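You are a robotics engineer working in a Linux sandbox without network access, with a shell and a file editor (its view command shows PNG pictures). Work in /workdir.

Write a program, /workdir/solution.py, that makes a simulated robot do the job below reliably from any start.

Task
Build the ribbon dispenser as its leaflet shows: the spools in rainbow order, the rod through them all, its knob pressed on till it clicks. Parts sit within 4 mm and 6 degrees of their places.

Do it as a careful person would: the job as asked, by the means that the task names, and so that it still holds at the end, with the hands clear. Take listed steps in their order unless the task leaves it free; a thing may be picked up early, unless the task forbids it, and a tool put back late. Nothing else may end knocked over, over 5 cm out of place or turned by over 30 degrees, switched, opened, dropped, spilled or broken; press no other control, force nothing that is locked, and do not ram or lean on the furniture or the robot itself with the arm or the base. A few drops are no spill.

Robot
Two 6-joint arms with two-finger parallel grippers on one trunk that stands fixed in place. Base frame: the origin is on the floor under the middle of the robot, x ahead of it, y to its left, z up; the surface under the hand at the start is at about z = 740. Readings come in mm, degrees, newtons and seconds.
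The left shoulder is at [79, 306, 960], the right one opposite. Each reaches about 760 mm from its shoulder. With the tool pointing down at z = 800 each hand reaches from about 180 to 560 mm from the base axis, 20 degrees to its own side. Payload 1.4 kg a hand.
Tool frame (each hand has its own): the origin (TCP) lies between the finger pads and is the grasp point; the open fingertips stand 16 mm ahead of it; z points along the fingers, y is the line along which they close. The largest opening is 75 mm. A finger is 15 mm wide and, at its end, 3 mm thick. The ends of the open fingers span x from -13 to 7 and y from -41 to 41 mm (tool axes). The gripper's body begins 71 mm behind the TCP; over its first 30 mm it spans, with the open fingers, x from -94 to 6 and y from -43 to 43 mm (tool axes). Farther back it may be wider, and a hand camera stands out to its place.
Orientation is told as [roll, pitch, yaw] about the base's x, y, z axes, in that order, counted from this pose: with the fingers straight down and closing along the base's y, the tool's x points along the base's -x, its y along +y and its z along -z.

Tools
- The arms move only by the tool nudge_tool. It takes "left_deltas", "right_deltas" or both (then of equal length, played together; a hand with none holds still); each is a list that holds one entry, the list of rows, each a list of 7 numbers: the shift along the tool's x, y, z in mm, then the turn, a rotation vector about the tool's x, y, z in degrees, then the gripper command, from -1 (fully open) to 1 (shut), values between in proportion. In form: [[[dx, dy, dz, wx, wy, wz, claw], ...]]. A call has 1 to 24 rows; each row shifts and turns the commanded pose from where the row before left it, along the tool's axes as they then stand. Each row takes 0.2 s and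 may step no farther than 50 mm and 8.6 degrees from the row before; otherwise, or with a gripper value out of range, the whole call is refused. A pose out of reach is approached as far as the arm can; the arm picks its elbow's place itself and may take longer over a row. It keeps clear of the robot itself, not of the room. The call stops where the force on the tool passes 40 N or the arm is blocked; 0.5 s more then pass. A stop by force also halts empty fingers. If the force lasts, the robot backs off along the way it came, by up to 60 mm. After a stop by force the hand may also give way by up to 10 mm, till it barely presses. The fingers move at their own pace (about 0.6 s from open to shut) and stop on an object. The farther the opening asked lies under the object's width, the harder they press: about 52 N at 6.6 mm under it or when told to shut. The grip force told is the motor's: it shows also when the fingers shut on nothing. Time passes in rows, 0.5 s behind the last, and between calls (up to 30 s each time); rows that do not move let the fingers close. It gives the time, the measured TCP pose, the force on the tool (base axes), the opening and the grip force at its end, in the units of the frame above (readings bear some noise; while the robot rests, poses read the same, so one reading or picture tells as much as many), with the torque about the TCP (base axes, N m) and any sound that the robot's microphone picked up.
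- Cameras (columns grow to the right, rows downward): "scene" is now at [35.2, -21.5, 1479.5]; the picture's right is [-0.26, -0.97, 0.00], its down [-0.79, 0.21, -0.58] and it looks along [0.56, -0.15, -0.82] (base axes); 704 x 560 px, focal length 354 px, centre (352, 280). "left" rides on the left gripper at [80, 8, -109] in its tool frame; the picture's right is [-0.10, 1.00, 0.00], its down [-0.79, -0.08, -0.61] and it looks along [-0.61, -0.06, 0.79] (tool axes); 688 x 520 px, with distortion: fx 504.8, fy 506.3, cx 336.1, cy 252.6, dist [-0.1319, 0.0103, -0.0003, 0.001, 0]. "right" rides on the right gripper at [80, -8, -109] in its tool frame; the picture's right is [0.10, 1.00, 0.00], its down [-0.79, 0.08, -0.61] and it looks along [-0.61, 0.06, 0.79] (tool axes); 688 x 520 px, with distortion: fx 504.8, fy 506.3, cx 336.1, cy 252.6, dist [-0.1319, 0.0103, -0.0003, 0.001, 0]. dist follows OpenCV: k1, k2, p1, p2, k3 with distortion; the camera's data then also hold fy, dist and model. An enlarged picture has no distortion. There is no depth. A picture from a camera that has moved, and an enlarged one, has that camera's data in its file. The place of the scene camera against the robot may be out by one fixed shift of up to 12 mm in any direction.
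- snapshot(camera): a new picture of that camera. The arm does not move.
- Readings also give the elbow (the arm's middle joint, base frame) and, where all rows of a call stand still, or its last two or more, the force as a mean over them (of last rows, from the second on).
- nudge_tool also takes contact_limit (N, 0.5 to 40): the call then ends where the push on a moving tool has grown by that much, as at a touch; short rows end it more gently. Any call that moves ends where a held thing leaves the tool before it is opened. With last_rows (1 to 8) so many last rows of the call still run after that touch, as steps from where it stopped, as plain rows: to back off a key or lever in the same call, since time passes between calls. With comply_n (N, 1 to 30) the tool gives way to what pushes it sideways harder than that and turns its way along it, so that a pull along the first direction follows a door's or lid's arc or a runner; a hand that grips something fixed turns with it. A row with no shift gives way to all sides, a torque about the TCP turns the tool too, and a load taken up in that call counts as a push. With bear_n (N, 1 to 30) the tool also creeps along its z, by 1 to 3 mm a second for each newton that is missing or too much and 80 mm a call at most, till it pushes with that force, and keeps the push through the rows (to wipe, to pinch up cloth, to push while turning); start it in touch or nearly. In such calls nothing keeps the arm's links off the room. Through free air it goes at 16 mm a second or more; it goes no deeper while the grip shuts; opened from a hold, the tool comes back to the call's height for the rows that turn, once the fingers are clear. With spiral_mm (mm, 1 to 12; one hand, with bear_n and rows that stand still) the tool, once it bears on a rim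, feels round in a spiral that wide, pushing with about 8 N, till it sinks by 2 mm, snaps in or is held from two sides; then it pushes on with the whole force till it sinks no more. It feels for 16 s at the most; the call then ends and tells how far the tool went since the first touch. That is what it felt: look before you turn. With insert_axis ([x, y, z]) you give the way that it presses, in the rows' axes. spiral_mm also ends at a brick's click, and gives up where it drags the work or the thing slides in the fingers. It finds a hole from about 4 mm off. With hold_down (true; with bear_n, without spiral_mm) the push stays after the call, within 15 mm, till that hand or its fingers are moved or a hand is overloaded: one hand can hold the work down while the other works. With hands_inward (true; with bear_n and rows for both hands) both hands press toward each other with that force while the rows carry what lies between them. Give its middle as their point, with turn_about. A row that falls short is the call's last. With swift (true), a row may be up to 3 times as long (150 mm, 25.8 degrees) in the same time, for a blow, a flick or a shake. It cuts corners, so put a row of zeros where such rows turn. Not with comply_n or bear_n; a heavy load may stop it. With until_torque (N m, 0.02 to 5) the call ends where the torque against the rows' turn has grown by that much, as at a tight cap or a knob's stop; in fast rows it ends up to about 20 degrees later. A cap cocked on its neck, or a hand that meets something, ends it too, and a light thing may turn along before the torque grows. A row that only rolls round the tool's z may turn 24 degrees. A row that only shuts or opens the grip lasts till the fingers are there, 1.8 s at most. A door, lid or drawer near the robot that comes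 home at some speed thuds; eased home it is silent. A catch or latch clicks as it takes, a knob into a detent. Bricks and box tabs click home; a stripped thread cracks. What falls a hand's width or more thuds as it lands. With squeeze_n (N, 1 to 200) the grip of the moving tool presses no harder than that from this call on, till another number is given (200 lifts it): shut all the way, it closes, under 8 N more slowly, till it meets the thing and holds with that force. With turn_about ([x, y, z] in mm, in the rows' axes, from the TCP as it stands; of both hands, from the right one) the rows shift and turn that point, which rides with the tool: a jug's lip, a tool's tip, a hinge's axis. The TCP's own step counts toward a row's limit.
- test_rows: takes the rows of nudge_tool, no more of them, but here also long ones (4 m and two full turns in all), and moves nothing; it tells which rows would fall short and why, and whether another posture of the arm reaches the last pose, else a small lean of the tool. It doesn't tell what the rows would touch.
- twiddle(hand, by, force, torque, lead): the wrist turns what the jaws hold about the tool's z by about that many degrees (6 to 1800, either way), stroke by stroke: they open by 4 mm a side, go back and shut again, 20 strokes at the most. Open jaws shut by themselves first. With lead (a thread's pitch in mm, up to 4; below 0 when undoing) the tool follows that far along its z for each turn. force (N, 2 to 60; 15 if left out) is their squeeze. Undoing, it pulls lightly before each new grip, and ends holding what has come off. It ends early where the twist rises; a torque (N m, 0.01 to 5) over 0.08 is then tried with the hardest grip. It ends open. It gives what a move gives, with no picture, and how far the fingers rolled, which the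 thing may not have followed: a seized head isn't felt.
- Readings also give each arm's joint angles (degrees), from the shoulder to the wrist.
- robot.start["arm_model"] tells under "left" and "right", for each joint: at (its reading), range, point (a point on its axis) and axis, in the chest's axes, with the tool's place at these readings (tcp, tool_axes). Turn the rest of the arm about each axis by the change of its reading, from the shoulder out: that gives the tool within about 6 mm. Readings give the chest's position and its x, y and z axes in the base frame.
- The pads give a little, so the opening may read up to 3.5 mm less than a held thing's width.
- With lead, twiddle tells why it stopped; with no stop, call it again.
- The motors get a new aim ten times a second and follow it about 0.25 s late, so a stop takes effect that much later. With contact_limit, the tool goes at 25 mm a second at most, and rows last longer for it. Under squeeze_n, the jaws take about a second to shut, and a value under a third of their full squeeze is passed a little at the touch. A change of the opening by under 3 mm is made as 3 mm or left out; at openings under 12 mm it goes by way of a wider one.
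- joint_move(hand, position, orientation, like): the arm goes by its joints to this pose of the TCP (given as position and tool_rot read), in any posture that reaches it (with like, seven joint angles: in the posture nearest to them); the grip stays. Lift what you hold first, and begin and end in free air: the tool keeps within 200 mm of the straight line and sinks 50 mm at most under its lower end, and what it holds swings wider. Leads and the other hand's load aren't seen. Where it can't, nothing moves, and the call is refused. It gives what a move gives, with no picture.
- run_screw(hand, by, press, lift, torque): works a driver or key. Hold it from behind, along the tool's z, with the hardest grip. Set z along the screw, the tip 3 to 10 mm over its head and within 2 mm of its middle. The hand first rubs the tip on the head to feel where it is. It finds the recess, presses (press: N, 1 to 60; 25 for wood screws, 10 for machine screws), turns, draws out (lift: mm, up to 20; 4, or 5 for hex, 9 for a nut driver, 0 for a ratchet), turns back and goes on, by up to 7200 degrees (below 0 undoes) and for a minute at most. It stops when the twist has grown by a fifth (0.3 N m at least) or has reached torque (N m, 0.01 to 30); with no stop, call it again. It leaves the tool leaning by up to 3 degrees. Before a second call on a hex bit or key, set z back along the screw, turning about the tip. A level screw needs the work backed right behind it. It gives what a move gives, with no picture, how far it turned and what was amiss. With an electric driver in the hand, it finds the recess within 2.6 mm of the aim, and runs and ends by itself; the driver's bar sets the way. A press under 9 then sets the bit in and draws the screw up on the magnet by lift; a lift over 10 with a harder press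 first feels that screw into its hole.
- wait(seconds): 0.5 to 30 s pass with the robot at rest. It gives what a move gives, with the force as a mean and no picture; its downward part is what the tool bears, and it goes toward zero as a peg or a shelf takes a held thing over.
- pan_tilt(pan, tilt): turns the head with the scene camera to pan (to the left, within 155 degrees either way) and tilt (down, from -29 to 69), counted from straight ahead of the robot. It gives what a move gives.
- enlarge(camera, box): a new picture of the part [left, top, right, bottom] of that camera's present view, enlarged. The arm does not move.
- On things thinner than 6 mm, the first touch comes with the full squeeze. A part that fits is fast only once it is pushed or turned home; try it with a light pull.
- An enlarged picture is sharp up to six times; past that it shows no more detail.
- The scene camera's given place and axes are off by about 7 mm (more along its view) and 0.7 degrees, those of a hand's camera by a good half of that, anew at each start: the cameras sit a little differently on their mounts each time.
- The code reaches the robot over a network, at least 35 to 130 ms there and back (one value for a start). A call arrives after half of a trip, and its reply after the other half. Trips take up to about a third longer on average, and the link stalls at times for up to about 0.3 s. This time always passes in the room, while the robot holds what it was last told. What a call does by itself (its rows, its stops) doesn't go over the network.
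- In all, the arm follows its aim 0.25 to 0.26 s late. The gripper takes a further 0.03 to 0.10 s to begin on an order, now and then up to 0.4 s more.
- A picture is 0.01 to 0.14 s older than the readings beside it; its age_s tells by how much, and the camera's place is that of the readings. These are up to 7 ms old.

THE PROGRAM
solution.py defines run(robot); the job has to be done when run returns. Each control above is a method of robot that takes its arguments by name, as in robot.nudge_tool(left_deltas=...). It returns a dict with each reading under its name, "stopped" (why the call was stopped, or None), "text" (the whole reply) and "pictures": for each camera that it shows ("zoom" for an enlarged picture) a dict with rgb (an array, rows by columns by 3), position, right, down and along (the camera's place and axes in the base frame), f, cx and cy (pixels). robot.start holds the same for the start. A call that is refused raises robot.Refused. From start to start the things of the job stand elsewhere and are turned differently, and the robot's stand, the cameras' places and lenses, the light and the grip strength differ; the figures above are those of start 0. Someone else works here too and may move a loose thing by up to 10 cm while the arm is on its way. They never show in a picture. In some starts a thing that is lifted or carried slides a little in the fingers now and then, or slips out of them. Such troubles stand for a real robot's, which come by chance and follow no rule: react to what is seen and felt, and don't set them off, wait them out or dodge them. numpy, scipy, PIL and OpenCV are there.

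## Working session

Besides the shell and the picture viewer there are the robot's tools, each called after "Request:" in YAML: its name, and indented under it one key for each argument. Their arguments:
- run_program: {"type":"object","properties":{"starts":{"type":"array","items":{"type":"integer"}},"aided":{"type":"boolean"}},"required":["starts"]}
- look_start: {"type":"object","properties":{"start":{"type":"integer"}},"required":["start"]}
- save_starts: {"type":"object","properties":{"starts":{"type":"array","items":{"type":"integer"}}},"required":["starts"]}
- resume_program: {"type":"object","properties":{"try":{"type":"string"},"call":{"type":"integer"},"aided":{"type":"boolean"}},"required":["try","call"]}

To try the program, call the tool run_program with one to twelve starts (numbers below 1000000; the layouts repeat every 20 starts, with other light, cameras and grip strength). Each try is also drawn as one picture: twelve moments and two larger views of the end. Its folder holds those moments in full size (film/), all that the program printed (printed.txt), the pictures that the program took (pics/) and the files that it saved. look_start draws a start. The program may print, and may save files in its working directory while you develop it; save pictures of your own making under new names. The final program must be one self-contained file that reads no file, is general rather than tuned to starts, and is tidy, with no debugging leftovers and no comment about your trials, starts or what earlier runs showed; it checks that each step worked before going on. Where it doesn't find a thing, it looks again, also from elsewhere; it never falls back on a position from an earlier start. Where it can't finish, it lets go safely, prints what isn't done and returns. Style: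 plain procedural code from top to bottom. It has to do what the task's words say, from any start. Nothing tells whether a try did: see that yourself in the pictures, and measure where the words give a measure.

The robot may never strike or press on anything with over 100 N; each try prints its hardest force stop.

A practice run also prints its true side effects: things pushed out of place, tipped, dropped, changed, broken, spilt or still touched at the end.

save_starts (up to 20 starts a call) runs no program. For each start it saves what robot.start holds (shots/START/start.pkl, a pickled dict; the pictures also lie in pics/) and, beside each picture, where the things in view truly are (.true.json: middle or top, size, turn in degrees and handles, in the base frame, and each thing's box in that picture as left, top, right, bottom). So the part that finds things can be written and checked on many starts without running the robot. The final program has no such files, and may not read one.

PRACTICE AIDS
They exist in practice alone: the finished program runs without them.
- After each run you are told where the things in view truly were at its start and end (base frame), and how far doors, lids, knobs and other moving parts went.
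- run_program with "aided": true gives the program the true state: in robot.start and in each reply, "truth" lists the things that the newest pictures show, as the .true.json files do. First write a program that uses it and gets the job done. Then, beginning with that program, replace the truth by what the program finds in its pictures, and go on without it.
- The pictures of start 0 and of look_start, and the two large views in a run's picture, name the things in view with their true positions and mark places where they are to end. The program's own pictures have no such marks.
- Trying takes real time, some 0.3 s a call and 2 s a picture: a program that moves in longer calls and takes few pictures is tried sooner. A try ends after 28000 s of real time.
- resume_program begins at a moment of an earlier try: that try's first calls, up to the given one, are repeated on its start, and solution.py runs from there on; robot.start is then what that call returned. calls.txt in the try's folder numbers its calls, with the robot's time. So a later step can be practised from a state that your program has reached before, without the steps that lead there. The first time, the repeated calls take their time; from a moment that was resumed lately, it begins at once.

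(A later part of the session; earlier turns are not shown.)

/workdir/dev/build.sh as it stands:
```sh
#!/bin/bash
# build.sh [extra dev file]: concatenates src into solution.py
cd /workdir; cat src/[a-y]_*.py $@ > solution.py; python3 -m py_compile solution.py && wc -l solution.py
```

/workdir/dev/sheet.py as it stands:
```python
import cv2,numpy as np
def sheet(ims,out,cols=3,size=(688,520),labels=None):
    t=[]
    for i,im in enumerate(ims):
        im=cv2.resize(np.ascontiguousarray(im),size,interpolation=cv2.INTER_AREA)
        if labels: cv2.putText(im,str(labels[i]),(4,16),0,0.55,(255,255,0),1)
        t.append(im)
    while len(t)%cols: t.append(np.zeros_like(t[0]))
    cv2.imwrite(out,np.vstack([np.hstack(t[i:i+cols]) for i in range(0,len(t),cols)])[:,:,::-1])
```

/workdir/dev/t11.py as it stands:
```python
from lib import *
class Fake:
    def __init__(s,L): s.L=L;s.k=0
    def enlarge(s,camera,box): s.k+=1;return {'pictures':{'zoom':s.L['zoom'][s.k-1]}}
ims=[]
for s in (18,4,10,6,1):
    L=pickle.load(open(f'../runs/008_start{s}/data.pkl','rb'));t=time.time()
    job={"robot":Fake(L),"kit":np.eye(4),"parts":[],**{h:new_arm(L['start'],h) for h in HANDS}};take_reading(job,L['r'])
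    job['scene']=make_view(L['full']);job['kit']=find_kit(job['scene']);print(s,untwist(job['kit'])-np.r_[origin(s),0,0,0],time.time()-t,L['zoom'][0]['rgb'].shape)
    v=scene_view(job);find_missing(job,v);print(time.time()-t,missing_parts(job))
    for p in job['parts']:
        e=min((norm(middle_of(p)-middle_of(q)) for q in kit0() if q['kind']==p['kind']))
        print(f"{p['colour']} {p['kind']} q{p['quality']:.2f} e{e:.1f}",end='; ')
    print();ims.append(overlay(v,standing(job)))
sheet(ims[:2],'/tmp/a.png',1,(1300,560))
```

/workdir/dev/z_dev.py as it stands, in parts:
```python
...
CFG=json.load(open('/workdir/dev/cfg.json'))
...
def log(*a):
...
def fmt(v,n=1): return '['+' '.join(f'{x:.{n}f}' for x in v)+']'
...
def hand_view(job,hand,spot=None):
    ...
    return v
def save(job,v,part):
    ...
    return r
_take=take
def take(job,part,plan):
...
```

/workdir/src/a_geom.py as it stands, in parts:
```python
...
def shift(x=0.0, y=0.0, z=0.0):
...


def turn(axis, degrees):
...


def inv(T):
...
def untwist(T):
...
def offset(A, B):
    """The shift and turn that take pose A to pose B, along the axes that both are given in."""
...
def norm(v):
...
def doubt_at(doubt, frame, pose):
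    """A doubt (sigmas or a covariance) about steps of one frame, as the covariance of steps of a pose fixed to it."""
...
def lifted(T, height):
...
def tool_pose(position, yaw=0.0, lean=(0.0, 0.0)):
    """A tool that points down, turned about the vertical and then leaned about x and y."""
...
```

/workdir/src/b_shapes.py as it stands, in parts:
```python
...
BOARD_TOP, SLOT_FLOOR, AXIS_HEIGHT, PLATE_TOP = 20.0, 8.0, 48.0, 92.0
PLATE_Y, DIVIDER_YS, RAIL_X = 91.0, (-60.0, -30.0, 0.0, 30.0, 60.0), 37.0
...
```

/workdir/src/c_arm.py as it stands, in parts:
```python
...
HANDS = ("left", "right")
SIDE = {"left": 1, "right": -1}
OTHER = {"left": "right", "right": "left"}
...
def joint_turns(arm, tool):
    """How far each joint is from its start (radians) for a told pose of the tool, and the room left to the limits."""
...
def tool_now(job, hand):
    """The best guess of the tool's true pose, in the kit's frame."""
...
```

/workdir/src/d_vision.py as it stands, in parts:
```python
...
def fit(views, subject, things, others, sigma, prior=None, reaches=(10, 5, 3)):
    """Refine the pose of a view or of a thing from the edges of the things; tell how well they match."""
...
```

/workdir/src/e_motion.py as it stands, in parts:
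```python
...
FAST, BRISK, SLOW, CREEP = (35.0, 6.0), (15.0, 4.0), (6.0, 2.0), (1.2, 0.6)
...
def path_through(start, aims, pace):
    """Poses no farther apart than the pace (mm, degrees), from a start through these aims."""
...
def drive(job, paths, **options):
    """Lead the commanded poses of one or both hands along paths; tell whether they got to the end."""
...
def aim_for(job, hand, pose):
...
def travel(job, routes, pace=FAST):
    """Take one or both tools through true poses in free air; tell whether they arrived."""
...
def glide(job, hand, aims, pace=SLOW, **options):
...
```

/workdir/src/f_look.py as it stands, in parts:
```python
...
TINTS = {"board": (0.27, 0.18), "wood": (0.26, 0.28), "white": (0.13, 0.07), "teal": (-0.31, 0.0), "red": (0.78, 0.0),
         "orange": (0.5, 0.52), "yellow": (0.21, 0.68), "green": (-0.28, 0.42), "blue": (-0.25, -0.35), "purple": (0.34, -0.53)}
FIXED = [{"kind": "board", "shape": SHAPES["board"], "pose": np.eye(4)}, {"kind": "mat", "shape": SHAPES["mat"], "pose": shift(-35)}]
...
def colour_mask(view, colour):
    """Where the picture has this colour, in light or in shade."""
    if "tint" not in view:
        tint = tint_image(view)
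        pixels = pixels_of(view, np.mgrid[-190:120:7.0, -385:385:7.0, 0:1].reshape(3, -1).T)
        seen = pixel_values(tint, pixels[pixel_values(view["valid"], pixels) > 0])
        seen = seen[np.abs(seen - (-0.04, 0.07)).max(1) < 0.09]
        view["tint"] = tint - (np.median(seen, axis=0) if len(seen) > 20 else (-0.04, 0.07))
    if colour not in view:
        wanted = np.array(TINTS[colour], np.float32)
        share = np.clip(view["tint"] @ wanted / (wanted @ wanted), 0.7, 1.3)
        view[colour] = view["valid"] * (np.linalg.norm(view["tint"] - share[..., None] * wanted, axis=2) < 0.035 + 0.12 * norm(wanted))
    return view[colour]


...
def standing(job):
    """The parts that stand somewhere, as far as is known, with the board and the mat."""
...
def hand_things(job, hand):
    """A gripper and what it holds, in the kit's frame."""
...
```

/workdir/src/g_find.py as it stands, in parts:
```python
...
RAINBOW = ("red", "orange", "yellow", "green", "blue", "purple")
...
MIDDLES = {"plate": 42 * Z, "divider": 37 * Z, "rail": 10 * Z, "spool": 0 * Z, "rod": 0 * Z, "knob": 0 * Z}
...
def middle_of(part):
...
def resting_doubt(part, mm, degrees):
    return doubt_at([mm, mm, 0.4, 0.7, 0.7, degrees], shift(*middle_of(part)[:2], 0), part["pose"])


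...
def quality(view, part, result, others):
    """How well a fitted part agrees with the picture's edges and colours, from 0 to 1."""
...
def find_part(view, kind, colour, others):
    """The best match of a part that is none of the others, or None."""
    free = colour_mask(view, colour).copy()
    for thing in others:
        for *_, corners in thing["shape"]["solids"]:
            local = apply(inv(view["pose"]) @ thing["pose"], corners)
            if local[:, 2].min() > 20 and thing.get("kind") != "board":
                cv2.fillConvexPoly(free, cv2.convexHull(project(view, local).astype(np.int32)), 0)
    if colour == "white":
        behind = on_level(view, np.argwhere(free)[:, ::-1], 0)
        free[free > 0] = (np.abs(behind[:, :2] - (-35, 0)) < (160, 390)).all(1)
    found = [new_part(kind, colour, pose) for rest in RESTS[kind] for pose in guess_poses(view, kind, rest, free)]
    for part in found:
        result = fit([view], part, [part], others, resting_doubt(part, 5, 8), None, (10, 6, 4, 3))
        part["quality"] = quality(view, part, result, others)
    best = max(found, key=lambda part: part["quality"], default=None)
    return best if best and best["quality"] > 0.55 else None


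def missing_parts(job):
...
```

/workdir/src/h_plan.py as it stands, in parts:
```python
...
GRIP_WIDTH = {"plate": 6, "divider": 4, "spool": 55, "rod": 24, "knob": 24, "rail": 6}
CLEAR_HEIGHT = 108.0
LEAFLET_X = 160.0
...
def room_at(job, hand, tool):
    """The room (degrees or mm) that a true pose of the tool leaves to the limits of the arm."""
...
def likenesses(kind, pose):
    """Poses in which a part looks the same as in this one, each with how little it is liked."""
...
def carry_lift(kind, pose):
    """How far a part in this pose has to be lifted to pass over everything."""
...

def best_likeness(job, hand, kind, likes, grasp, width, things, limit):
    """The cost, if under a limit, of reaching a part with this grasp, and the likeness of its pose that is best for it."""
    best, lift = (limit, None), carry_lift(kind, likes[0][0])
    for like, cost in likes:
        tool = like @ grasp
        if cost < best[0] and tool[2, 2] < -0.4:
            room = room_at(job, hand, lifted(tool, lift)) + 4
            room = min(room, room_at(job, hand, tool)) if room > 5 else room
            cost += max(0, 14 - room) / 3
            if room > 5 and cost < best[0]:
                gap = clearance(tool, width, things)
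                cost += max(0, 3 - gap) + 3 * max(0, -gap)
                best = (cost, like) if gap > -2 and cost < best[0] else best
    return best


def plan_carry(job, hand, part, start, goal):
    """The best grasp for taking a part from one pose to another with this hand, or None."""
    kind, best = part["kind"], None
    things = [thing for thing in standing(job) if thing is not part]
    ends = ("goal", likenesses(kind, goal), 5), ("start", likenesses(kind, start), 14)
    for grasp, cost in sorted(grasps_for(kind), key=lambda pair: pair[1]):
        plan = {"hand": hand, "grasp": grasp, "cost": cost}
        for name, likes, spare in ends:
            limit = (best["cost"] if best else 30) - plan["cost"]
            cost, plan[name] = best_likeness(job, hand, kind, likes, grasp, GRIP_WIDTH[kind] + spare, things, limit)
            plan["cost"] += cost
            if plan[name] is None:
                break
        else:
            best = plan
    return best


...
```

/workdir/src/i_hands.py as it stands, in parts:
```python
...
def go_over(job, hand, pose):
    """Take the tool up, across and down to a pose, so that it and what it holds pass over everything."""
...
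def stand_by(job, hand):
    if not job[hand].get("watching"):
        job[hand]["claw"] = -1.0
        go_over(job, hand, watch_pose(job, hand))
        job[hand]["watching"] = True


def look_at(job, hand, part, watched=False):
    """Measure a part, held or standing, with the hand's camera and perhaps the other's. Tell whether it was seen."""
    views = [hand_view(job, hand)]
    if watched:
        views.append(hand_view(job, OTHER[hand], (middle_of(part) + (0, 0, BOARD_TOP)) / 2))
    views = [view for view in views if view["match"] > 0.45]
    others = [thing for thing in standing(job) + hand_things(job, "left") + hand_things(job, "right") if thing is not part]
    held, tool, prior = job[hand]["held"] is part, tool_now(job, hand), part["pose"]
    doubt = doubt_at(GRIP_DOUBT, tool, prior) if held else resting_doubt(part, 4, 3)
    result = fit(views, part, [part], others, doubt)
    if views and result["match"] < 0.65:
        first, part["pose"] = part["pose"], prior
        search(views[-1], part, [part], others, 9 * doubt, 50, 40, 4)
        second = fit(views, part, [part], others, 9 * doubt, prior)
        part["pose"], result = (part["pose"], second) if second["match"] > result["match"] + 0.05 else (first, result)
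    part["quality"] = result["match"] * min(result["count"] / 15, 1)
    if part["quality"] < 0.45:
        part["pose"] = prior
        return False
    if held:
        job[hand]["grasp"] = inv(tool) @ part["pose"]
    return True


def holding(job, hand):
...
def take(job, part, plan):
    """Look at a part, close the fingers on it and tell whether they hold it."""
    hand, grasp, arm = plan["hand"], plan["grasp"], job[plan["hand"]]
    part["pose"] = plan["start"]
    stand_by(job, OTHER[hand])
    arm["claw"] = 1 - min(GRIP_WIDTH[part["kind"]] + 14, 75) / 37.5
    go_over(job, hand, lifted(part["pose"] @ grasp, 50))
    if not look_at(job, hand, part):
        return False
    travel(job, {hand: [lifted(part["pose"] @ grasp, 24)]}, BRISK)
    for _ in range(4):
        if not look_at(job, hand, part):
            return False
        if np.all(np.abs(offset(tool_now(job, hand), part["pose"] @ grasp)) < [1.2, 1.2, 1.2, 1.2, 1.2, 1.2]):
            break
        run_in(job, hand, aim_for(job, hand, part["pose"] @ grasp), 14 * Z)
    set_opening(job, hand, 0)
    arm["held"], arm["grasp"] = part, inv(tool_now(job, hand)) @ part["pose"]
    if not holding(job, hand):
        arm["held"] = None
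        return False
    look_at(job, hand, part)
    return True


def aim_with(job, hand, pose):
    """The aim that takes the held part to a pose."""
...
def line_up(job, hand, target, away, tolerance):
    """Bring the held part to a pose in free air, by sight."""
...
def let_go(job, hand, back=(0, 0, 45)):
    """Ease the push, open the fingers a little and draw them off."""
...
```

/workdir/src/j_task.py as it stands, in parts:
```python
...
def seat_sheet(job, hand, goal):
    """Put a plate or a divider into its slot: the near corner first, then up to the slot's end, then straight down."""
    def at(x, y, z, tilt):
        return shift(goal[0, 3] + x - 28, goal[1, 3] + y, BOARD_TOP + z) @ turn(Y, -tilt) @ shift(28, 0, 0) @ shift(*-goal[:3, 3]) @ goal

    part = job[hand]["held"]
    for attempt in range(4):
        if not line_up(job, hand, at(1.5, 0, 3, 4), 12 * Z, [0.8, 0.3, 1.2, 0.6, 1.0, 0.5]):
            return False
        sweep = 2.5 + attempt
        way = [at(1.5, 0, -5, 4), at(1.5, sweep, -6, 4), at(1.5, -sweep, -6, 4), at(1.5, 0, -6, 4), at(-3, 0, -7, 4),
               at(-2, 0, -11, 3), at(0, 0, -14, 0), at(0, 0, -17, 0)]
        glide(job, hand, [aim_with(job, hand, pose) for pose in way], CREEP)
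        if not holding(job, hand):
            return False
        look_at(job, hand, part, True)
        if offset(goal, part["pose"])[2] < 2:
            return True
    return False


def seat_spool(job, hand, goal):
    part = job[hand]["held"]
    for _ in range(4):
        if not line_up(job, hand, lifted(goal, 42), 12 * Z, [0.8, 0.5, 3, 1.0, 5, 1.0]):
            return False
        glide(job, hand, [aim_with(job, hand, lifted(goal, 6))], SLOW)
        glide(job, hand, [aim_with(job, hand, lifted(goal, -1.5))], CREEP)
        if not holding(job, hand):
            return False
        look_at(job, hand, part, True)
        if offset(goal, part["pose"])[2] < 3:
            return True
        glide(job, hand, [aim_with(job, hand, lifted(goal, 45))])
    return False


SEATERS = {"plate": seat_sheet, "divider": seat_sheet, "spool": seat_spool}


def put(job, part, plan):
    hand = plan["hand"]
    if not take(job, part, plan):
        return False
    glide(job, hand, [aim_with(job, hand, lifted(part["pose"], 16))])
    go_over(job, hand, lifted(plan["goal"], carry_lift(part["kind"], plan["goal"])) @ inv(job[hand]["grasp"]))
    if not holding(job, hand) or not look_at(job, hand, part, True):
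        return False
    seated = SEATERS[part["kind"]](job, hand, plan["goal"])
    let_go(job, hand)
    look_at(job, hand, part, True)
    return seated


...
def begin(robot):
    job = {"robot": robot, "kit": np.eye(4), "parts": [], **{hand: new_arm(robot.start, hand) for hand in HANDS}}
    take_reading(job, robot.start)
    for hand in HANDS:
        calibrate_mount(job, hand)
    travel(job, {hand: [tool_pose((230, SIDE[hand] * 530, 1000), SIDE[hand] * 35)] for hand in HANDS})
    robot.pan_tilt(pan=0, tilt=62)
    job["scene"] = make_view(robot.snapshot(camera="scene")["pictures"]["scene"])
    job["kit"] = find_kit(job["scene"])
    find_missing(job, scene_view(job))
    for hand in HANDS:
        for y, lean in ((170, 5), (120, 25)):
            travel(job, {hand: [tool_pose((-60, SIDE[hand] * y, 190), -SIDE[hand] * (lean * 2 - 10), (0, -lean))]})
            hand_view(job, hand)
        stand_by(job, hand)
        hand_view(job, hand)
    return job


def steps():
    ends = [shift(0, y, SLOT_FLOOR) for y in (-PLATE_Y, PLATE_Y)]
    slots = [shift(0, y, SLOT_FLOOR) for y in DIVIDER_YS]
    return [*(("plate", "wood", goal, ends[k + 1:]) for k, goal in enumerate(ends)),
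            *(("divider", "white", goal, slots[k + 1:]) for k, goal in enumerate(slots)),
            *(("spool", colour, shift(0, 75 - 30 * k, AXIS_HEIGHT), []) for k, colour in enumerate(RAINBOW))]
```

Request:
run_program:
  starts: [12]

```text
start 12: the program ran to its end; ended at 175 s after 123 calls; force stops 0; side effects: none; picture: runs/009_start12/film.png
truly, at the start (base frame, mm): wooden end plate middle [445.0, 340.0, 788.0], turned -90.0 degrees; wooden end plate middle [445.0, 295.0, 788.0], turned -90.0 degrees; white divider middle [490.0, 240.0, 783.0], turned -90.0 degrees; white divider middle [490.0, 195.0, 783.0], turned -90.0 degrees; white divider middle [490.0, 150.0, 783.0], turned -90.0 degrees; white divider middle [395.0, 240.0, 783.0], turned -90.0 degrees; white divider middle [395.0, 195.0, 783.0], turned -90.0 degrees; red satin spool middle [390.0, -290.0, 774.0], turned -180.0 degrees; orange satin spool middle [490.0, -220.0, 774.0], turned -180.0 degrees; yellow satin spool middle [390.0, -360.0, 774.0], turned -180.0 degrees; green satin spool middle [490.0, -360.0, 774.0], turned -180.0 degrees; blue satin spool middle [390.0, -220.0, 774.0], turned -180.0 degrees; purple satin spool middle [490.0, -290.0, 774.0], turned -180.0 degrees; wooden spool rod middle [285.0, -29.0, 762.0], turned -16.0 degrees; teal notched rail middle [310.0, -285.0, 756.0], turned -90.0 degrees; teal notched rail middle [260.0, -285.0, 756.0], turned -90.0 degrees
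truly, at the end (base frame, mm): wooden end plate middle [420.0, 71.0, 796.0], turned -90.0 degrees; wooden end plate middle [420.0, -111.0, 796.0], turned -90.0 degrees; white divider middle [490.0, 240.0, 783.0], turned -90.0 degrees; white divider middle [395.0, 240.0, 783.0], turned -90.0 degrees; white divider middle [420.0, -80.0, 791.0], turned -90.0 degrees; red satin spool middle [390.0, -290.0, 774.0], turned 180.0 degrees; orange satin spool middle [490.0, -220.0, 774.0], turned 180.0 degrees; yellow satin spool middle [390.0, -360.0, 774.0], turned 180.0 degrees; green satin spool middle [490.0, -360.0, 774.0], turned 180.0 degrees; blue satin spool middle [390.0, -220.0, 774.0], turned 180.0 degrees; purple satin spool middle [490.0, -290.0, 774.0], turned 180.0 degrees; wooden spool rod middle [285.0, -29.0, 762.0], turned -17.0 degrees; teal notched rail middle [310.0, -285.0, 756.0], turned -90.0 degrees; teal notched rail middle [260.0, -285.0, 756.0], turned -90.0 degrees; teal end knob middle [310.0, 180.0, 758.0], turned -89.0 degrees; slotted oak plinth middle [420.0, -20.0, 758.0], turned -90.0 degrees
```

```bash
cd /workdir
cut -c1-170 runs/009_start12/log.txt | awk 'NR<12 || !/view/'
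```

```text
     #9 view left m0.78 jump [-2.8 6.7 -1.2 -0.0 1.3 3.0]
     #11 view left m0.80 jump [-1.1 0.7 -1.6 0.1 0.1 -0.3]
     #13 view left m0.76 jump [-0.9 -1.4 0.3 -0.4 0.1 -0.3]
     #15 view right m0.83 jump [2.1 6.2 -1.0 0.4 -3.2 0.1]
     #17 view right m0.85 jump [-1.8 1.6 0.7 -0.0 0.1 0.0]
     #19 view right m0.75 jump [3.7 1.0 2.1 -0.0 -0.5 0.1]
missing [('divider', 'white'), ('divider', 'white')] kit [420.0 -15.4 744.2 0.0 0.0 0.8]
== step 0 at call 19 clock 48.0 real 51
  #19 take left wood plate cost 1.7 [25 315 76 -0 -0 -35] -> [0 -91 84 0 0 -35]
     #21 view left m0.76 jump [2.2 -1.7 -0.4 -0.6 0.0 -0.2]
   #21 look free 1 q0.85 m[0.76] at [25.0 314.8 -0.0 -0.2 0.3 -0.0] tool [2.8 -2.5 128.5] w20.4 F[0 0 3]
   #23 look free 1 q0.78 m[0.68] at [25.4 314.6 -0.2 -0.2 -0.2 0.0] tool [0.2 -0.0 100.1] w20.4 F[0 0 2]
   #25 look free 1 q0.77 m[0.63] at [25.5 314.8 -0.3 0.0 -0.2 0.0] tool [-0.2 1.2 76.1] w20.4 F[-0 1 1]
   #27 look held 1 q0.67 m[0.64] at [26.4 314.7 -0.3 -0.7 -0.4 -0.3] slid [-1.2 1.5 0.6 0.7 -0.1 -0.2] w5.1 F[0 0 1]
   #31 look held 1 q0.81 m[0.80 0.80] at [-3.3 -88.1 108.0 0.7 0.4 0.2] slid [0.8 0.1 -0.5 -0.4 0.2 0.2] w5.1 F[-2 4 -1]
   #34 look held 1 q0.80 m[0.76 0.76] at [2.0 -91.7 25.6 0.1 -4.0 0.2] slid [-0.1 0.1 -0.2 0.0 0.1 -0.1] w5.1 F[1 -0 0]
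   #37 look held 1 q0.82 m[0.77 0.77] at [1.2 -90.2 24.7 0.3 -4.3 0.0] slid [-0.2 0.0 -0.3 0.0 -0.1 -0.0] w5.1 F[-0 0 -0]
   #40 look held 1 q0.81 m[0.77 0.75] at [1.8 -92.9 27.2 -0.2 -4.1 -0.3] slid [0.1 -0.0 0.0 -0.0 0.0 0.1] w5.1 F[1 -1 0]
   #43 look held 1 q0.81 m[0.77 0.74] at [1.3 -91.5 26.0 -0.2 -3.9 -0.0] slid [-0.0 0.0 -0.0 -0.0 -0.0 -0.0] w5.1 F[1 0 0]
   #46 look held 1 q0.81 m[0.77 0.77] at [1.3 -90.7 23.7 -0.2 -4.1 -0.3] slid [0.0 -0.0 0.2 0.1 0.1 -0.0] w5.1 F[2 -1 1]
   #50 look held 1 q0.82 m[0.77 0.75] at [-0.4 -91.2 8.6 0.8 -0.9 0.2] slid [0.0 -0.0 -0.3 -0.1 -0.1 0.1] w5.1 F[-0 -1 2]
   #56 look free 1 q0.81 m[0.70 0.72] at [-0.7 -91.3 8.6 0.1 0.0 0.4] tool [-0.2 -0.9 115.0] w14.1 F[-4 9 -1]
== step 1 at call 56 clock 94.9 real 108
  #56 take left wood plate cost 0.0 [25 360 76 0 -0 -10] -> [0 91 84 0 0 -10]
   #58 look free 1 q0.80 m[0.73] at [25.5 360.3 -0.1 0.1 -0.6 0.1] tool [1.8 -3.2 129.8] w20.1 F[-2 -0 0]
   #60 look free 1 q0.77 m[0.72] at [25.5 360.0 -0.3 -0.0 -0.4 0.2] tool [-0.1 0.1 102.0] w20.1 F[-0 0 1]
   #62 look free 1 q0.75 m[0.66] at [25.2 359.9 -0.2 -0.0 -0.3 0.1] tool [0.5 2.9 75.4] w20.1 F[2 -0 -0]
   #64 look free 1 q0.74 m[0.66] at [25.0 360.0 -0.1 0.1 -0.3 0.1] tool [-1.1 0.0 75.1] w20.1 F[0 0 -0]
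   #66 look held 1 q0.74 m[0.56] at [24.5 360.0 0.2 0.1 -0.1 -0.1] slid [0.1 0.4 -0.2 0.1 0.2 0.1] w5.1 F[1 1 1]
   #70 look held 1 q0.77 m[0.81 0.82] at [-2.3 91.3 106.9 -0.3 0.2 -0.3] slid [-0.1 0.0 0.1 -0.0 -0.2 0.1] w5.1 F[-1 2 -1]
   #73 look held 1 q0.79 m[0.81 0.83] at [2.6 89.7 27.6 0.2 -4.4 -0.0] slid [0.0 -0.0 -0.1 -0.0 0.0 0.0] w5.1 F[-1 1 1]
   #76 look held 1 q0.80 m[0.80 0.84] at [2.1 91.1 24.8 -0.2 -4.3 -0.3] slid [0.0 -0.1 0.0 0.2 -0.0 0.1] w5.1 F[-1 -0 0]
   #80 look held 1 q0.78 m[0.80 0.83] at [-0.6 91.1 8.4 0.6 -0.4 0.4] slid [0.1 0.2 0.0 -0.1 0.1 -0.2] w5.1 F[-2 2 3]
   #86 look free 1 q0.80 m[0.77 0.81] at [-0.6 91.3 8.5 0.3 -0.2 0.6] tool [-3.0 0.2 113.7] w14.1 F[-1 2 -2]
== step 2 at call 86 clock 133.0 real 158
  #86 take left white divider cost 1.0 [-34 215 65 -0 -0 -26] -> [-9 -60 73 0 0 -25]
   #88 look free 1 q0.78 m[0.66] at [-22.8 215.0 -0.0 0.1 -0.6 0.2] tool [-9.0 -2.8 120.8] w18.0 F[-0 -1 2]
   #90 look free 1 q0.79 m[0.66] at [-18.9 214.5 0.2 -0.1 -0.6 0.5] tool [-12.7 0.5 88.3] w18.0 F[0 -1 2]
   #92 look free 1 q0.75 m[0.64] at [-17.8 214.2 0.2 -0.3 -1.0 0.6] tool [-9.7 0.7 64.8] w18.0 F[-2 2 2]
   #94 look held 1 q0.80 m[0.59] at [-19.7 214.6 1.1 -0.5 -0.7 0.5] slid [0.4 1.1 -1.0 0.2 0.4 0.0] w3.0 F[1 -1 1]
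   #98 look held 1 q0.82 m[0.81 0.79] at [-7.5 -58.8 107.7 0.3 0.5 0.3] slid [4.8 0.3 -2.2 -0.4 0.6 0.1] w3.0 F[-1 3 0]
   #101 look held 1 q0.81 m[0.78 0.77] at [1.7 -60.8 27.2 0.1 -4.1 0.0] slid [0.1 -0.0 0.2 -0.1 -0.2 -0.1] w3.0 F[-2 0 0]
   #104 look held 1 q0.87 m[0.77 0.76] at [3.0 -59.7 23.2 -0.3 -5.6 -0.1] slid [0.5 0.0 -0.2 0.1 -1.5 -0.1] w3.0 F[1 -1 0]
   #107 look held 1 q0.86 m[0.78 0.78] at [0.4 -59.7 26.4 0.1 -4.3 -0.1] slid [0.3 0.0 -0.4 0.0 -0.3 0.0] w3.0 F[-0 0 0]
   #110 look held 1 q0.87 m[0.79 0.77] at [0.4 -60.7 24.9 0.1 -3.6 0.2] slid [-0.5 -0.0 0.5 -0.1 0.6 -0.1] w3.0 F[0 -0 1]
   #113 look held 1 q0.89 m[0.78 0.77] at [0.8 -59.2 23.7 0.3 -3.8 -0.3] slid [0.1 0.0 -0.3 0.1 -0.1 0.0] w3.0 F[-1 1 1]
   #117 look held 1 q0.86 m[0.77 0.73] at [0.5 -60.0 8.7 0.4 -1.2 0.1] slid [0.3 -0.0 0.1 -0.1 0.0 0.0] w3.0 F[0 -1 3]
   #123 look free 1 q0.80 m[0.79 0.79] at [0.5 -59.6 8.6 0.3 -1.1 0.0] tool [-2.6 -0.1 103.1] w12.0 F[-1 1 -1]
== step 3 at call 123 clock 174.3 real 218
```

```bash
cd /workdir; python3 - <<'EOF'
p='src/h_plan.py';s=open(p).read()
s=s.replace('''def best_likeness(job, hand, kind, likes, grasp, width, things, limit):''','''def best_likeness(job, hand, kind, likes, entry, grasp, width, things, limit):''')
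s=s.replace('''            room = room_at(job, hand, lifted(tool, lift)) + 4
            room = min(room, room_at(job, hand, tool)) if room > 5 else room
''','''            room = room_at(job, hand, shift(0, entry, lift) @ tool) + 4
            for y in {0, entry} if room > 5 else ():
                room = min(room, room_at(job, hand, shift(0, y, 0) @ tool))
''')
s=s.replace('''("goal", likenesses(kind, goal), 5), ("start", likenesses(kind, start), 14)''','''("goal", likenesses(kind, goal), ENTRY.get(kind, 0), 5), ("start", likenesses(kind, start), 0, 14)''')
s=s.replace('for name, likes, spare in ends','for name, likes, entry, spare in ends').replace('kind, likes, grasp, GRIP','kind, likes, entry, grasp, GRIP')
s=s.replace('CLEAR_HEIGHT = 108.0','ENTRY = {"rod": -210.0, "knob": 24.0}\nCLEAR_HEIGHT = 108.0')
open(p,'w').write(s)

p='src/j_task.py';s=open(p).read()
s=s.replace('''SEATERS = {"plate": seat_sheet, "divider": seat_sheet, "spool": seat_spool}
''','''def held_pose(job, hand):
    return tool_now(job, hand) @ job[hand]["grasp"]


def seat_rod(job, hand, goal):
    """Thread the rod from the right through plates, dividers and spools, till its head meets the plate."""
    part = job[hand]["held"]
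    if not line_up(job, hand, shift(0, ENTRY["rod"], 0) @ goal, -12 * Y, [1.2, 3, 1.2, 0.4, 5, 0.4]):
        return False
    for y in (-190, -140, -90, -30, -14, 1):
        for attempt in range(4):
            glide(job, hand, [aim_with(job, hand, shift(0, y, 0) @ goal)], SLOW if -190 < y < -20 else (2.5, 1.0))
            if not holding(job, hand):
                return False
            look_at(job, hand, part, True)
            if offset(goal, part["pose"])[1] > y - 6:
                break
        else:
            return False
    return True


def seat_knob(job, hand, goal):
    part = job[hand]["held"]
    if not line_up(job, hand, shift(0, ENTRY["knob"], 0) @ goal, 12 * Y, [0.8, 3, 0.8, 1, 5, 1]):
        return False
    glide(job, hand, [aim_with(job, hand, shift(0, 8, 0) @ goal)], CREEP)
    look_at(job, hand, part)
    for k in range(12):
        drive(job, {h: path_through(job[h]["aim"], [shift(0, -SIDE[h] * 6, 0) @ job[h]["aim"]], CREEP) for h in HANDS})
        log(k, *[fmt(offset(np.eye(4), held_pose(job, h))) + fmt(job["reading"][h + "_ft_force"]) + fmt(offset(job[h]["told"], job[h]["aim"])) for h in HANDS])
        if "click" in job["reading"]["text"]:
            log(job["reading"]["text"])
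            break
    drive(job, {h: path_through(job[h]["aim"], [aim_for(job, h, tool_now(job, h))], SLOW) for h in HANDS})
    look_at(job, hand, part)
    return True


def seat_rail(job, hand, goal):
    """Lay a rail into the plates' notches: it is swept crosswise till it drops halfway, then lengthwise."""
    def at(x, y, z, yaw=0.0, tilt=0.0):
        return shift(goal[0, 3] + x, y - PLATE_Y, goal[2, 3] + z) @ turn(Z, yaw) @ turn(X, tilt) @ shift(0, PLATE_Y, 0) @ shift(*-goal[:3, 3]) @ goal

    part = job[hand]["held"]
    for attempt in range(3):
        if not line_up(job, hand, at(0, 0, 23, 0, 1), 12 * Z, [0.7, 0.7, 2, 0.5, 1.0, 0.3]):
            return False
        for _ in range(5):
            height = offset(goal, held_pose(job, hand))[2]
            log('rail', fmt(offset(goal, held_pose(job, hand))))
            if height > 14:
                way = [at(x, 0, 14, 0, 1) for x in (0, 3.5, -3.5, 0)] + [at(0, 0, 12, yaw) for yaw in (0, 1.5, -1.5, 0)] + [at(0, 0, 4)]
            elif height > 3:
                way = [at(0, y, 4) for y in (0, 10, -10, 0)] + [at(0, 0, -5)]
            else:
                break
            glide(job, hand, [aim_with(job, hand, pose) for pose in way], CREEP)
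            if not holding(job, hand):
                return False
            look_at(job, hand, part, True)
        glide(job, hand, [aim_with(job, hand, at(0, 0, -5))], CREEP)
        look_at(job, hand, part, True)
        if offset(goal, part["pose"])[2] < 2:
            return True
    return False


SEATERS = {"plate": seat_sheet, "divider": seat_sheet, "spool": seat_spool, "rod": seat_rod, "knob": seat_knob, "rail": seat_rail}
''')
s=s.replace('''    go_over(job, hand, lifted(plan["goal"], carry_lift(part["kind"], plan["goal"])) @ inv(job[hand]["grasp"]))''','''    go_over(job, hand, shift(0, ENTRY.get(part["kind"], 0), carry_lift(part["kind"], plan["goal"])) @ plan["goal"] @ inv(job[hand]["grasp"]))''')
s=s.replace('''    let_go(job, hand)
    look_at(job, hand, part, True)
''','''    if part["kind"] == "rod":
        return seated
    let_go(job, hand)
    if job[OTHER[hand]]["held"] is not None:
        let_go(job, OTHER[hand])
    look_at(job, hand, part, True)
''')
s=s.replace('''for k, colour in enumerate(RAINBOW))]''','''for k, colour in enumerate(RAINBOW)),
            ("rod", "wood", shift(0, -3, AXIS_HEIGHT), []), ("knob", "teal", shift(0, 106, AXIS_HEIGHT), []),
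            *(("rail", "teal", shift(x, 0, PLATE_TOP - 20), []) for x in (RAIL_X, -RAIL_X))]''')
s=s.replace('''        for y, lean in ((170, 5), (120, 25)):
            travel(job, {hand: [tool_pose((-60, SIDE[hand] * y, 190), -SIDE[hand] * (lean * 2 - 10), (0, -lean))]})
            hand_view(job, hand)
''','''        for x, y, yaw, lean in ((-60, 120, 0, 5), (-40, 215, 35, 10)):
            travel(job, {hand: [tool_pose((x, SIDE[hand] * y, 190), SIDE[hand] * yaw, (0, -lean))]})
            view = hand_view(job, hand)
        review(job, view)
        find_missing(job, view)
''')
s=s.replace('[0.8, 0.3, 1.2, 0.6, 1.0, 0.5]','[1.2, 1.2, 2.5, 0.8, 1.5, 0.6]')
s=s.replace('[0.8, 0.5, 3, 1.0, 5, 1.0]','[1.2, 1.0, 3, 1.0, 5, 1.0]')
open(p,'w').write(s)

p='src/g_find.py';s=open(p).read()
s+='''

def review(job, view):
    """Refine the poses of the loose parts that a view shows well."""
    hands = hand_things(job, "left") + hand_things(job, "right")
    for part in standing(job)[len(FIXED):]:
        others, prior = [thing for thing in standing(job) + hands if thing is not part], part["pose"]
        result = fit([view], part, [part], others, resting_doubt(part, 5, 4), None, (20, 12, 6, 3))
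        if result["count"] < 50 or quality(view, part, result, others) < 0.6:
            part["pose"] = prior
'''
open(p,'w').write(s)

p='src/i_hands.py';s=open(p).read()
s=s.replace('''    if not job[hand].get("watching"):''','''    if not job[hand].get("watching") and job[hand]["held"] is None:''')
s=s.replace('''    if watched:
''','''    if watched and job[OTHER[hand]].get("watching"):
''')
s=s.replace('resting_doubt(part, 4, 3)','resting_doubt(part, 1.5, 1.5)')
s=s.replace('''< [1.2, 1.2, 1.2, 1.2, 1.2, 1.2])''','''< [1.5, 1.5, 1.5, 1.2, 1.2, 1.2])''')
open(p,'w').write(s)
p='dev/z_dev.py';s=open(p).read()
s=s.replace('''_take=take''','''_ri=run_in
def run_in(job,hand,aim,away):
    r=_ri(job,hand,aim,away)
    if CFG.get('lag'): log('      lag',fmt(job[hand]['lag']),fmt(np.degrees(joint_turns(job[hand],job[hand]['aim'])[0]-joint_turns(job[hand],job[hand]['told'])[0]),2))
    return r
_fm=find_missing
def find_missing(job,view):
    _fm(job,view);view['call']=CALLS[0];save(job,view,None);pickle.dump((view,job['parts']),open(f'fm{CALLS[0]}.pkl','wb'));log('missing',missing_parts(job))
_take=take''')
open(p,'w').write(s)
EOF
echo '{"last":99,"lag":1}' > dev/cfg.json; dev/build.sh dev/z_dev.py
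```

```text
1435 solution.py
```

Request:
run_program:
  starts: [12]

```text
start 12: the program ran to its end; ended at 273 s after 200 calls; force stops 0; side effects: none; picture: runs/010_start12/film.png
truly, at the start (base frame, mm): wooden end plate middle [445.0, 340.0, 788.0], turned -90.0 degrees; wooden end plate middle [445.0, 295.0, 788.0], turned -90.0 degrees; white divider middle [490.0, 240.0, 783.0], turned -90.0 degrees; white divider middle [490.0, 195.0, 783.0], turned -90.0 degrees; white divider middle [490.0, 150.0, 783.0], turned -90.0 degrees; white divider middle [395.0, 240.0, 783.0], turned -90.0 degrees; white divider middle [395.0, 195.0, 783.0], turned -90.0 degrees; red satin spool middle [390.0, -290.0, 774.0], turned -180.0 degrees; orange satin spool middle [490.0, -220.0, 774.0], turned -180.0 degrees; yellow satin spool middle [390.0, -360.0, 774.0], turned -180.0 degrees; green satin spool middle [490.0, -360.0, 774.0], turned -180.0 degrees; blue satin spool middle [390.0, -220.0, 774.0], turned -180.0 degrees; purple satin spool middle [490.0, -290.0, 774.0], turned -180.0 degrees; wooden spool rod middle [285.0, -29.0, 762.0], turned -16.0 degrees; teal notched rail middle [310.0, -285.0, 756.0], turned -90.0 degrees; teal notched rail middle [260.0, -285.0, 756.0], turned -90.0 degrees
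truly, at the end (base frame, mm): wooden end plate middle [420.0, 71.0, 796.0], turned -90.0 degrees; wooden end plate middle [420.0, -111.0, 796.0], turned -90.0 degrees; white divider middle [490.0, 240.0, 783.0], turned -90.0 degrees; white divider middle [420.0, 10.0, 791.0], turned -90.0 degrees; white divider middle [420.0, -20.0, 791.0], turned -90.0 degrees; white divider middle [420.0, -50.0, 791.0], turned -90.0 degrees; white divider middle [420.0, -80.0, 791.0], turned -90.0 degrees; red satin spool middle [390.0, -290.0, 774.0], turned 180.0 degrees; orange satin spool middle [490.0, -220.0, 774.0], turned 180.0 degrees; yellow satin spool middle [390.0, -360.0, 774.0], turned 180.0 degrees; green satin spool middle [490.0, -360.0, 774.0], turned 180.0 degrees; blue satin spool middle [390.0, -220.0, 774.0], turned 180.0 degrees; purple satin spool middle [490.0, -290.0, 774.0], turned 180.0 degrees; wooden spool rod middle [285.0, -29.0, 762.0], turned -17.0 degrees; teal notched rail middle [310.0, -285.0, 756.0], turned -90.0 degrees; teal notched rail middle [260.0, -285.0, 756.0], turned -90.0 degrees
Traceback (most recent call last):
  File "solution.py", line 1432, in run
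    if not fill(job,*step): print('FAILED',k);break
           ~~~~^^^^^^^^^^^
  File "solution.py", line 1316, in fill
    part = min(loose, key=lambda part: middle_of(part) @ (1, 0.1, 0))
ValueError: min() iterable argument is empty
```

```bash
cd /workdir; grep -E "missing|lag" runs/010_start12/log.txt | head -24 | cut -c1-150; ls runs/010_start12/fm*; cd dev; python3 -c "
from lib import *
import glob
f=sorted(glob.glob('../runs/010_start12/fm*.pkl'),key=lambda s:int(s.split('fm')[-1][:-4]))
v=pickle.load(open(f[0],'rb'))[0];a=cv2.imread('../runs/010_start12/v%04d.jpg'%v['call'])[:,:,::-1];m=colour_mask(v,'white')
b=np.dstack([m*255]*3);w=pickle.load(open(f[1],'rb'))[0];c=cv2.imread('../runs/010_start12/v%04d.jpg'%w['call'])[:,:,::-1]
sheet([a[50:400,100:560],b[50:400,100:560],c],'/tmp/a.png',3,(520,400))"
```

```text
missing [('divider', 'white')]
missing [('divider', 'white')]
missing [('divider', 'white')]
missing [('divider', 'white')] kit [420.1 -15.4 744.0 0.0 0.0 0.7]
      lag [-0.5 -0.7 -1.5 0.0 0.3 0.3] [-0.20 0.27 -0.07 0.09 -0.31 -0.41]
      lag [-0.1 -0.9 -1.7 -0.1 0.1 0.0] [-0.11 0.30 0.05 -0.26 0.01 -0.17]
      lag [0.3 -0.4 -1.9 0.3 0.2 0.1] [-0.21 0.47 -0.18 -0.06 -0.38 -0.10]
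      lag [0.9 -2.0 -1.3 0.1 -0.3 0.4] [-0.17 0.79 -1.08 0.48 -0.50 -0.41]
      lag [-0.6 -1.1 -2.7 0.1 0.3 0.0] [-0.18 0.38 0.06 -0.14 -0.12 -0.19]
      lag [0.1 -1.8 -2.9 0.1 0.5 0.2] [-0.33 0.65 -0.32 0.12 -0.25 -0.48]
      lag [0.5 -0.5 -1.3 0.1 0.0 0.3] [-0.06 0.34 -0.24 0.04 -0.18 -0.35]
      lag [-0.5 -0.8 -1.7 -0.0 0.1 -0.0] [-0.08 0.20 0.06 -0.18 0.10 -0.06]
      lag [-0.4 -0.4 -2.1 0.2 0.0 0.3] [-0.21 0.35 0.11 -0.33 -0.38 -0.40]
      lag [-0.5 -0.6 -1.2 -0.1 0.1 0.1] [-0.10 0.20 0.04 -0.11 -0.01 -0.25]
      lag [1.3 -0.7 -2.7 0.0 -0.3 0.1] [-0.02 0.38 0.03 -0.59 -0.26 0.00]
      lag [1.4 -0.5 -2.1 0.1 0.1 0.2] [0.07 0.67 -0.76 0.30 -0.08 -0.15]
      lag [0.5 0.2 -0.4 0.3 0.2 0.2] [-0.08 0.33 -0.42 0.39 -0.32 -0.15]
      lag [-0.1 0.6 -1.2 -0.1 0.2 0.4] [0.15 0.26 -0.07 0.01 0.03 -0.33]
      lag [1.1 0.6 -2.8 0.4 0.1 0.1] [0.07 0.55 -0.36 0.10 -0.19 0.09]
      lag [1.0 0.5 -2.8 0.2 0.0 0.2] [0.08 0.40 -0.06 -0.19 -0.15 -0.11]
      lag [-0.7 -0.0 -3.0 0.2 0.2 0.2] [-0.07 0.33 0.11 -0.20 -0.15 -0.21]
      lag [-0.4 0.9 -3.1 0.3 0.2 0.2] [0.01 0.34 0.13 -0.21 -0.24 -0.15]
      lag [0.4 0.6 -2.6 0.3 0.0 0.2] [0.02 0.34 -0.01 -0.12 -0.19 -0.09]
      lag [-1.3 -0.4 -3.6 0.0 0.2 0.2] [-0.11 0.24 0.41 -0.43 0.00 -0.35]
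runs/010_start12/fm11.pkl
runs/010_start12/fm18.pkl
runs/010_start12/fm7.pkl
```

View /tmp/a.png

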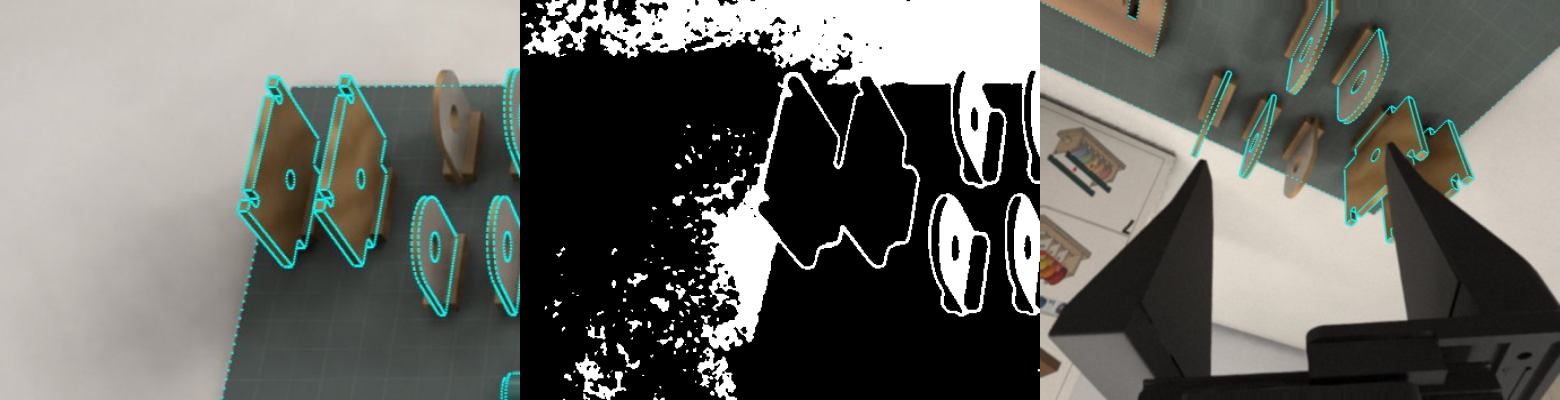

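```bash
cd /workdir; python3 - <<'EOF'
p='src/f_look.py';s=open(p).read()
s=s.replace('''    return view[colour]
''','''    return view[colour] | colour_mask(view, "wood") | colour_mask(view, "board") if colour == "white" else view[colour]
''').replace('''"""Where the picture has this colour, in light or in shade."""''','''"""Where the picture has this colour, in light or in shade. The white parts have wooden rims."""''')
open(p,'w').write(s)
p='src/g_find.py';s=open(p).read()
s=s.replace(''' and thing.get("kind") != "board":''',''' and (thing.get("kind") != "board" or colour in ("white", "wood")):''')
open(p,'w').write(s)
p='src/j_task.py';s=open(p).read()
s=s.replace('((-60, 120, 0, 5), (-40, 215, 35, 10))','((-60, 100, -20, 15), (-60, 220, 25, 0))').replace('SIDE[hand] * y, 190)','SIDE[hand] * y, 230)')
open(p,'w').write(s)
EOF
cd dev; python3 t11.py | cut -c1-420 | sed 's/[a-z]* spool q0.[78]. e0..; //g'; cat > t14.py <<'EOF'
from lib import *
for n in (7,11):
    v,P=pickle.load(open(f'../runs/010_start12/fm{n}.pkl','rb'))
    for c in TINTS: v.pop(c,None)
    P=[p for p in P if p['kind']!='divider']
    for k in range(6):
        p=find_part(v,'divider','white',FIXED+P)
        if p: P.append(p);print(n,untwist(p['pose']).round(1),round(p['quality'],2))
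EOF
python3 t14.py
```

```text
18 [ 10.16   1.24 -13.74   0.     0.     0.11] 0.6439805030822754 (560, 704, 3)
11.44759726524353 [('rail', 'teal')]
wood plate q0.84 e0.2; wood plate q0.83 e0.3; white divider q0.85 e0.8; white divider q0.83 e2.0; white divider q0.82 e0.6; white divider q0.80 e1.3; white divider q0.80 e0.9; wood rod q0.77 e0.2; teal rail q0.82 e0.5; teal knob q0.69 e0.1; 
4 [ -5.16   5.06 -13.95   0.     0.     0.43] 0.5870132446289062 (560, 704, 3)
11.138747930526733 []
wood plate q0.83 e0.5; wood plate q0.80 e0.7; white divider q0.83 e1.6; white divider q0.80 e1.0; white divider q0.79 e1.6; white divider q0.80 e0.7; white divider q0.74 e1.2; wood rod q0.70 e0.5; teal rail q0.74 e0.5; teal rail q0.73 e0.6; teal knob q0.79 e0.2; 
10 [0.78 3.58 4.84 0.   0.   0.27] 0.5952084064483643 (560, 704, 3)
10.695385456085205 []
wood plate q0.88 e0.4; wood plate q0.84 e0.4; white divider q0.83 e1.8; white divider q0.75 e0.5; white divider q0.86 e0.7; white divider q0.84 e1.2; white divider q0.82 e2.1; wood rod q0.73 e0.2; teal rail q0.80 e0.3; teal rail q0.78 e0.4; teal knob q0.80 e0.4; 
6 [13.1   0.2  -3.69  0.    0.   -0.16] 0.6112723350524902 (560, 704, 3)
10.551708698272705 []
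wood plate q0.88 e0.4; wood plate q0.88 e0.4; white divider q0.86 e0.2; white divider q0.84 e0.4; white divider q0.83 e0.3; white divider q0.82 e0.5; white divider q0.80 e0.3; wood rod q0.70 e0.4; teal rail q0.80 e0.4; teal rail q0.78 e0.4; teal knob q0.72 e0.3; 
1 [  7.37  25.32 -13.03   0.     0.     0.23] 0.5864288806915283 (560, 704, 3)
12.13976526260376 []
wood plate q0.89 e0.4; wood plate q0.85 e0.1; white divider q0.85 e0.6; white divider q0.84 e0.6; white divider q0.82 e0.2; white divider q0.79 e0.1; white divider q0.78 e0.4; wood rod q0.74 e7.7; teal rail q0.90 e45.2; teal rail q0.86 e0.6; teal knob q0.76 e0.4; 
7 [-24.3 260.6  -0.    0.3  -0.5  -0.4] 0.82
7 [ 70.7 215.3  -0.1  -1.   -0.1 179.8] 0.82
7 [ 70.4 260.4  -0.    0.1  -0.4  -0.2] 0.82
7 [ 70.9 170.6  -0.1  -0.7  -0.6 179.8] 0.81
7 [-24.5 215.3  -0.    0.1  -0.4  -0.3] 0.81
11 [ 67.6 169.3   0.   -0.1   0.7 179.5] 0.86
11 [-22.5 262.6  -0.2  -2.6  -3.2 179.1] 0.79
11 [-24.8 215.    0.1   0.   -0.   -0.2] 0.91
11 [ 71.3 215.2  -0.1  -0.9  -0.2 179.8] 0.89
11 [ 69.2 259.5   0.1  -0.5   0.5  -0. ] 0.85
11 [ 73.7 174.6   0.   -0.   -1.  179.7] 0.72
```

```bash
cd /workdir; python3 - <<'EOF'
p='src/g_find.py';s=open(p).read()
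s=s.replace('''    best = max(found, key''','''    taken = [middle_of(thing) for thing in others if thing.get("kind") in MIDDLES]
    found = [part for part in found if all(norm(middle_of(part) - middle) > 15 for middle in taken)]
    best = max(found, key''')
s=s.replace('''    return doubt_at([mm, mm, 0.4, 0.7, 0.7, degrees]''','''    return doubt_at([mm, mm, mm if part["kind"] == "rod" else 0.4, 0.7, 0.7, degrees]''')
open(p,'w').write(s)
EOF
echo '{"last":99}' > dev/cfg.json; dev/build.sh dev/z_dev.py
```

```text
1437 solution.py
```

Request:
run_program:
  starts: [12]

```text
start 12: the program ran to its end; ended at 438 s after 332 calls; force stops 0; side effects: none; picture: runs/011_start12/film.png
truly, at the start (base frame, mm): wooden end plate middle [445.0, 340.0, 788.0], turned -90.0 degrees; wooden end plate middle [445.0, 295.0, 788.0], turned -90.0 degrees; white divider middle [490.0, 240.0, 783.0], turned -90.0 degrees; white divider middle [490.0, 195.0, 783.0], turned -90.0 degrees; white divider middle [490.0, 150.0, 783.0], turned -90.0 degrees; white divider middle [395.0, 240.0, 783.0], turned -90.0 degrees; white divider middle [395.0, 195.0, 783.0], turned -90.0 degrees; red satin spool middle [390.0, -290.0, 774.0], turned -180.0 degrees; orange satin spool middle [490.0, -220.0, 774.0], turned -180.0 degrees; yellow satin spool middle [390.0, -360.0, 774.0], turned -180.0 degrees; green satin spool middle [490.0, -360.0, 774.0], turned -180.0 degrees; blue satin spool middle [390.0, -220.0, 774.0], turned -180.0 degrees; purple satin spool middle [490.0, -290.0, 774.0], turned -180.0 degrees; wooden spool rod middle [285.0, -29.0, 762.0], turned -16.0 degrees; teal notched rail middle [310.0, -285.0, 756.0], turned -90.0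 degrees; teal notched rail middle [260.0, -285.0, 756.0], turned -90.0 degrees
truly, at the end (base frame, mm): wooden end plate middle [421.0, 72.0, 796.0], turned -90.0 degrees; wooden end plate middle [421.0, -110.0, 796.0], turned -90.0 degrees; white divider middle [421.0, 41.0, 791.0], turned -90.0 degrees; white divider middle [420.0, 12.0, 791.0], turned -90.0 degrees; white divider middle [420.0, -19.0, 791.0], turned -90.0 degrees; white divider middle [420.0, -49.0, 791.0], turned -90.0 degrees; white divider middle [421.0, -79.0, 791.0], turned -90.0 degrees; red satin spool middle [409.0, 40.0, 835.0], turned 80.0 degrees; orange satin spool middle [490.0, -220.0, 774.0], turned 180.0 degrees; yellow satin spool middle [390.0, -360.0, 774.0], turned 180.0 degrees; green satin spool middle [490.0, -360.0, 774.0], turned 180.0 degrees; blue satin spool middle [390.0, -220.0, 774.0], turned 180.0 degrees; purple satin spool middle [490.0, -290.0, 774.0], turned 180.0 degrees; wooden spool rod middle [285.0, -29.0, 762.0], turned -17.0 degrees; teal notched rail middle [310.0, -285.0, 756.0], turned -90.0 degrees; teal notched rail middle [260.0, -285.0, 756.0], turned -90.0 degrees
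FAILED 7
```

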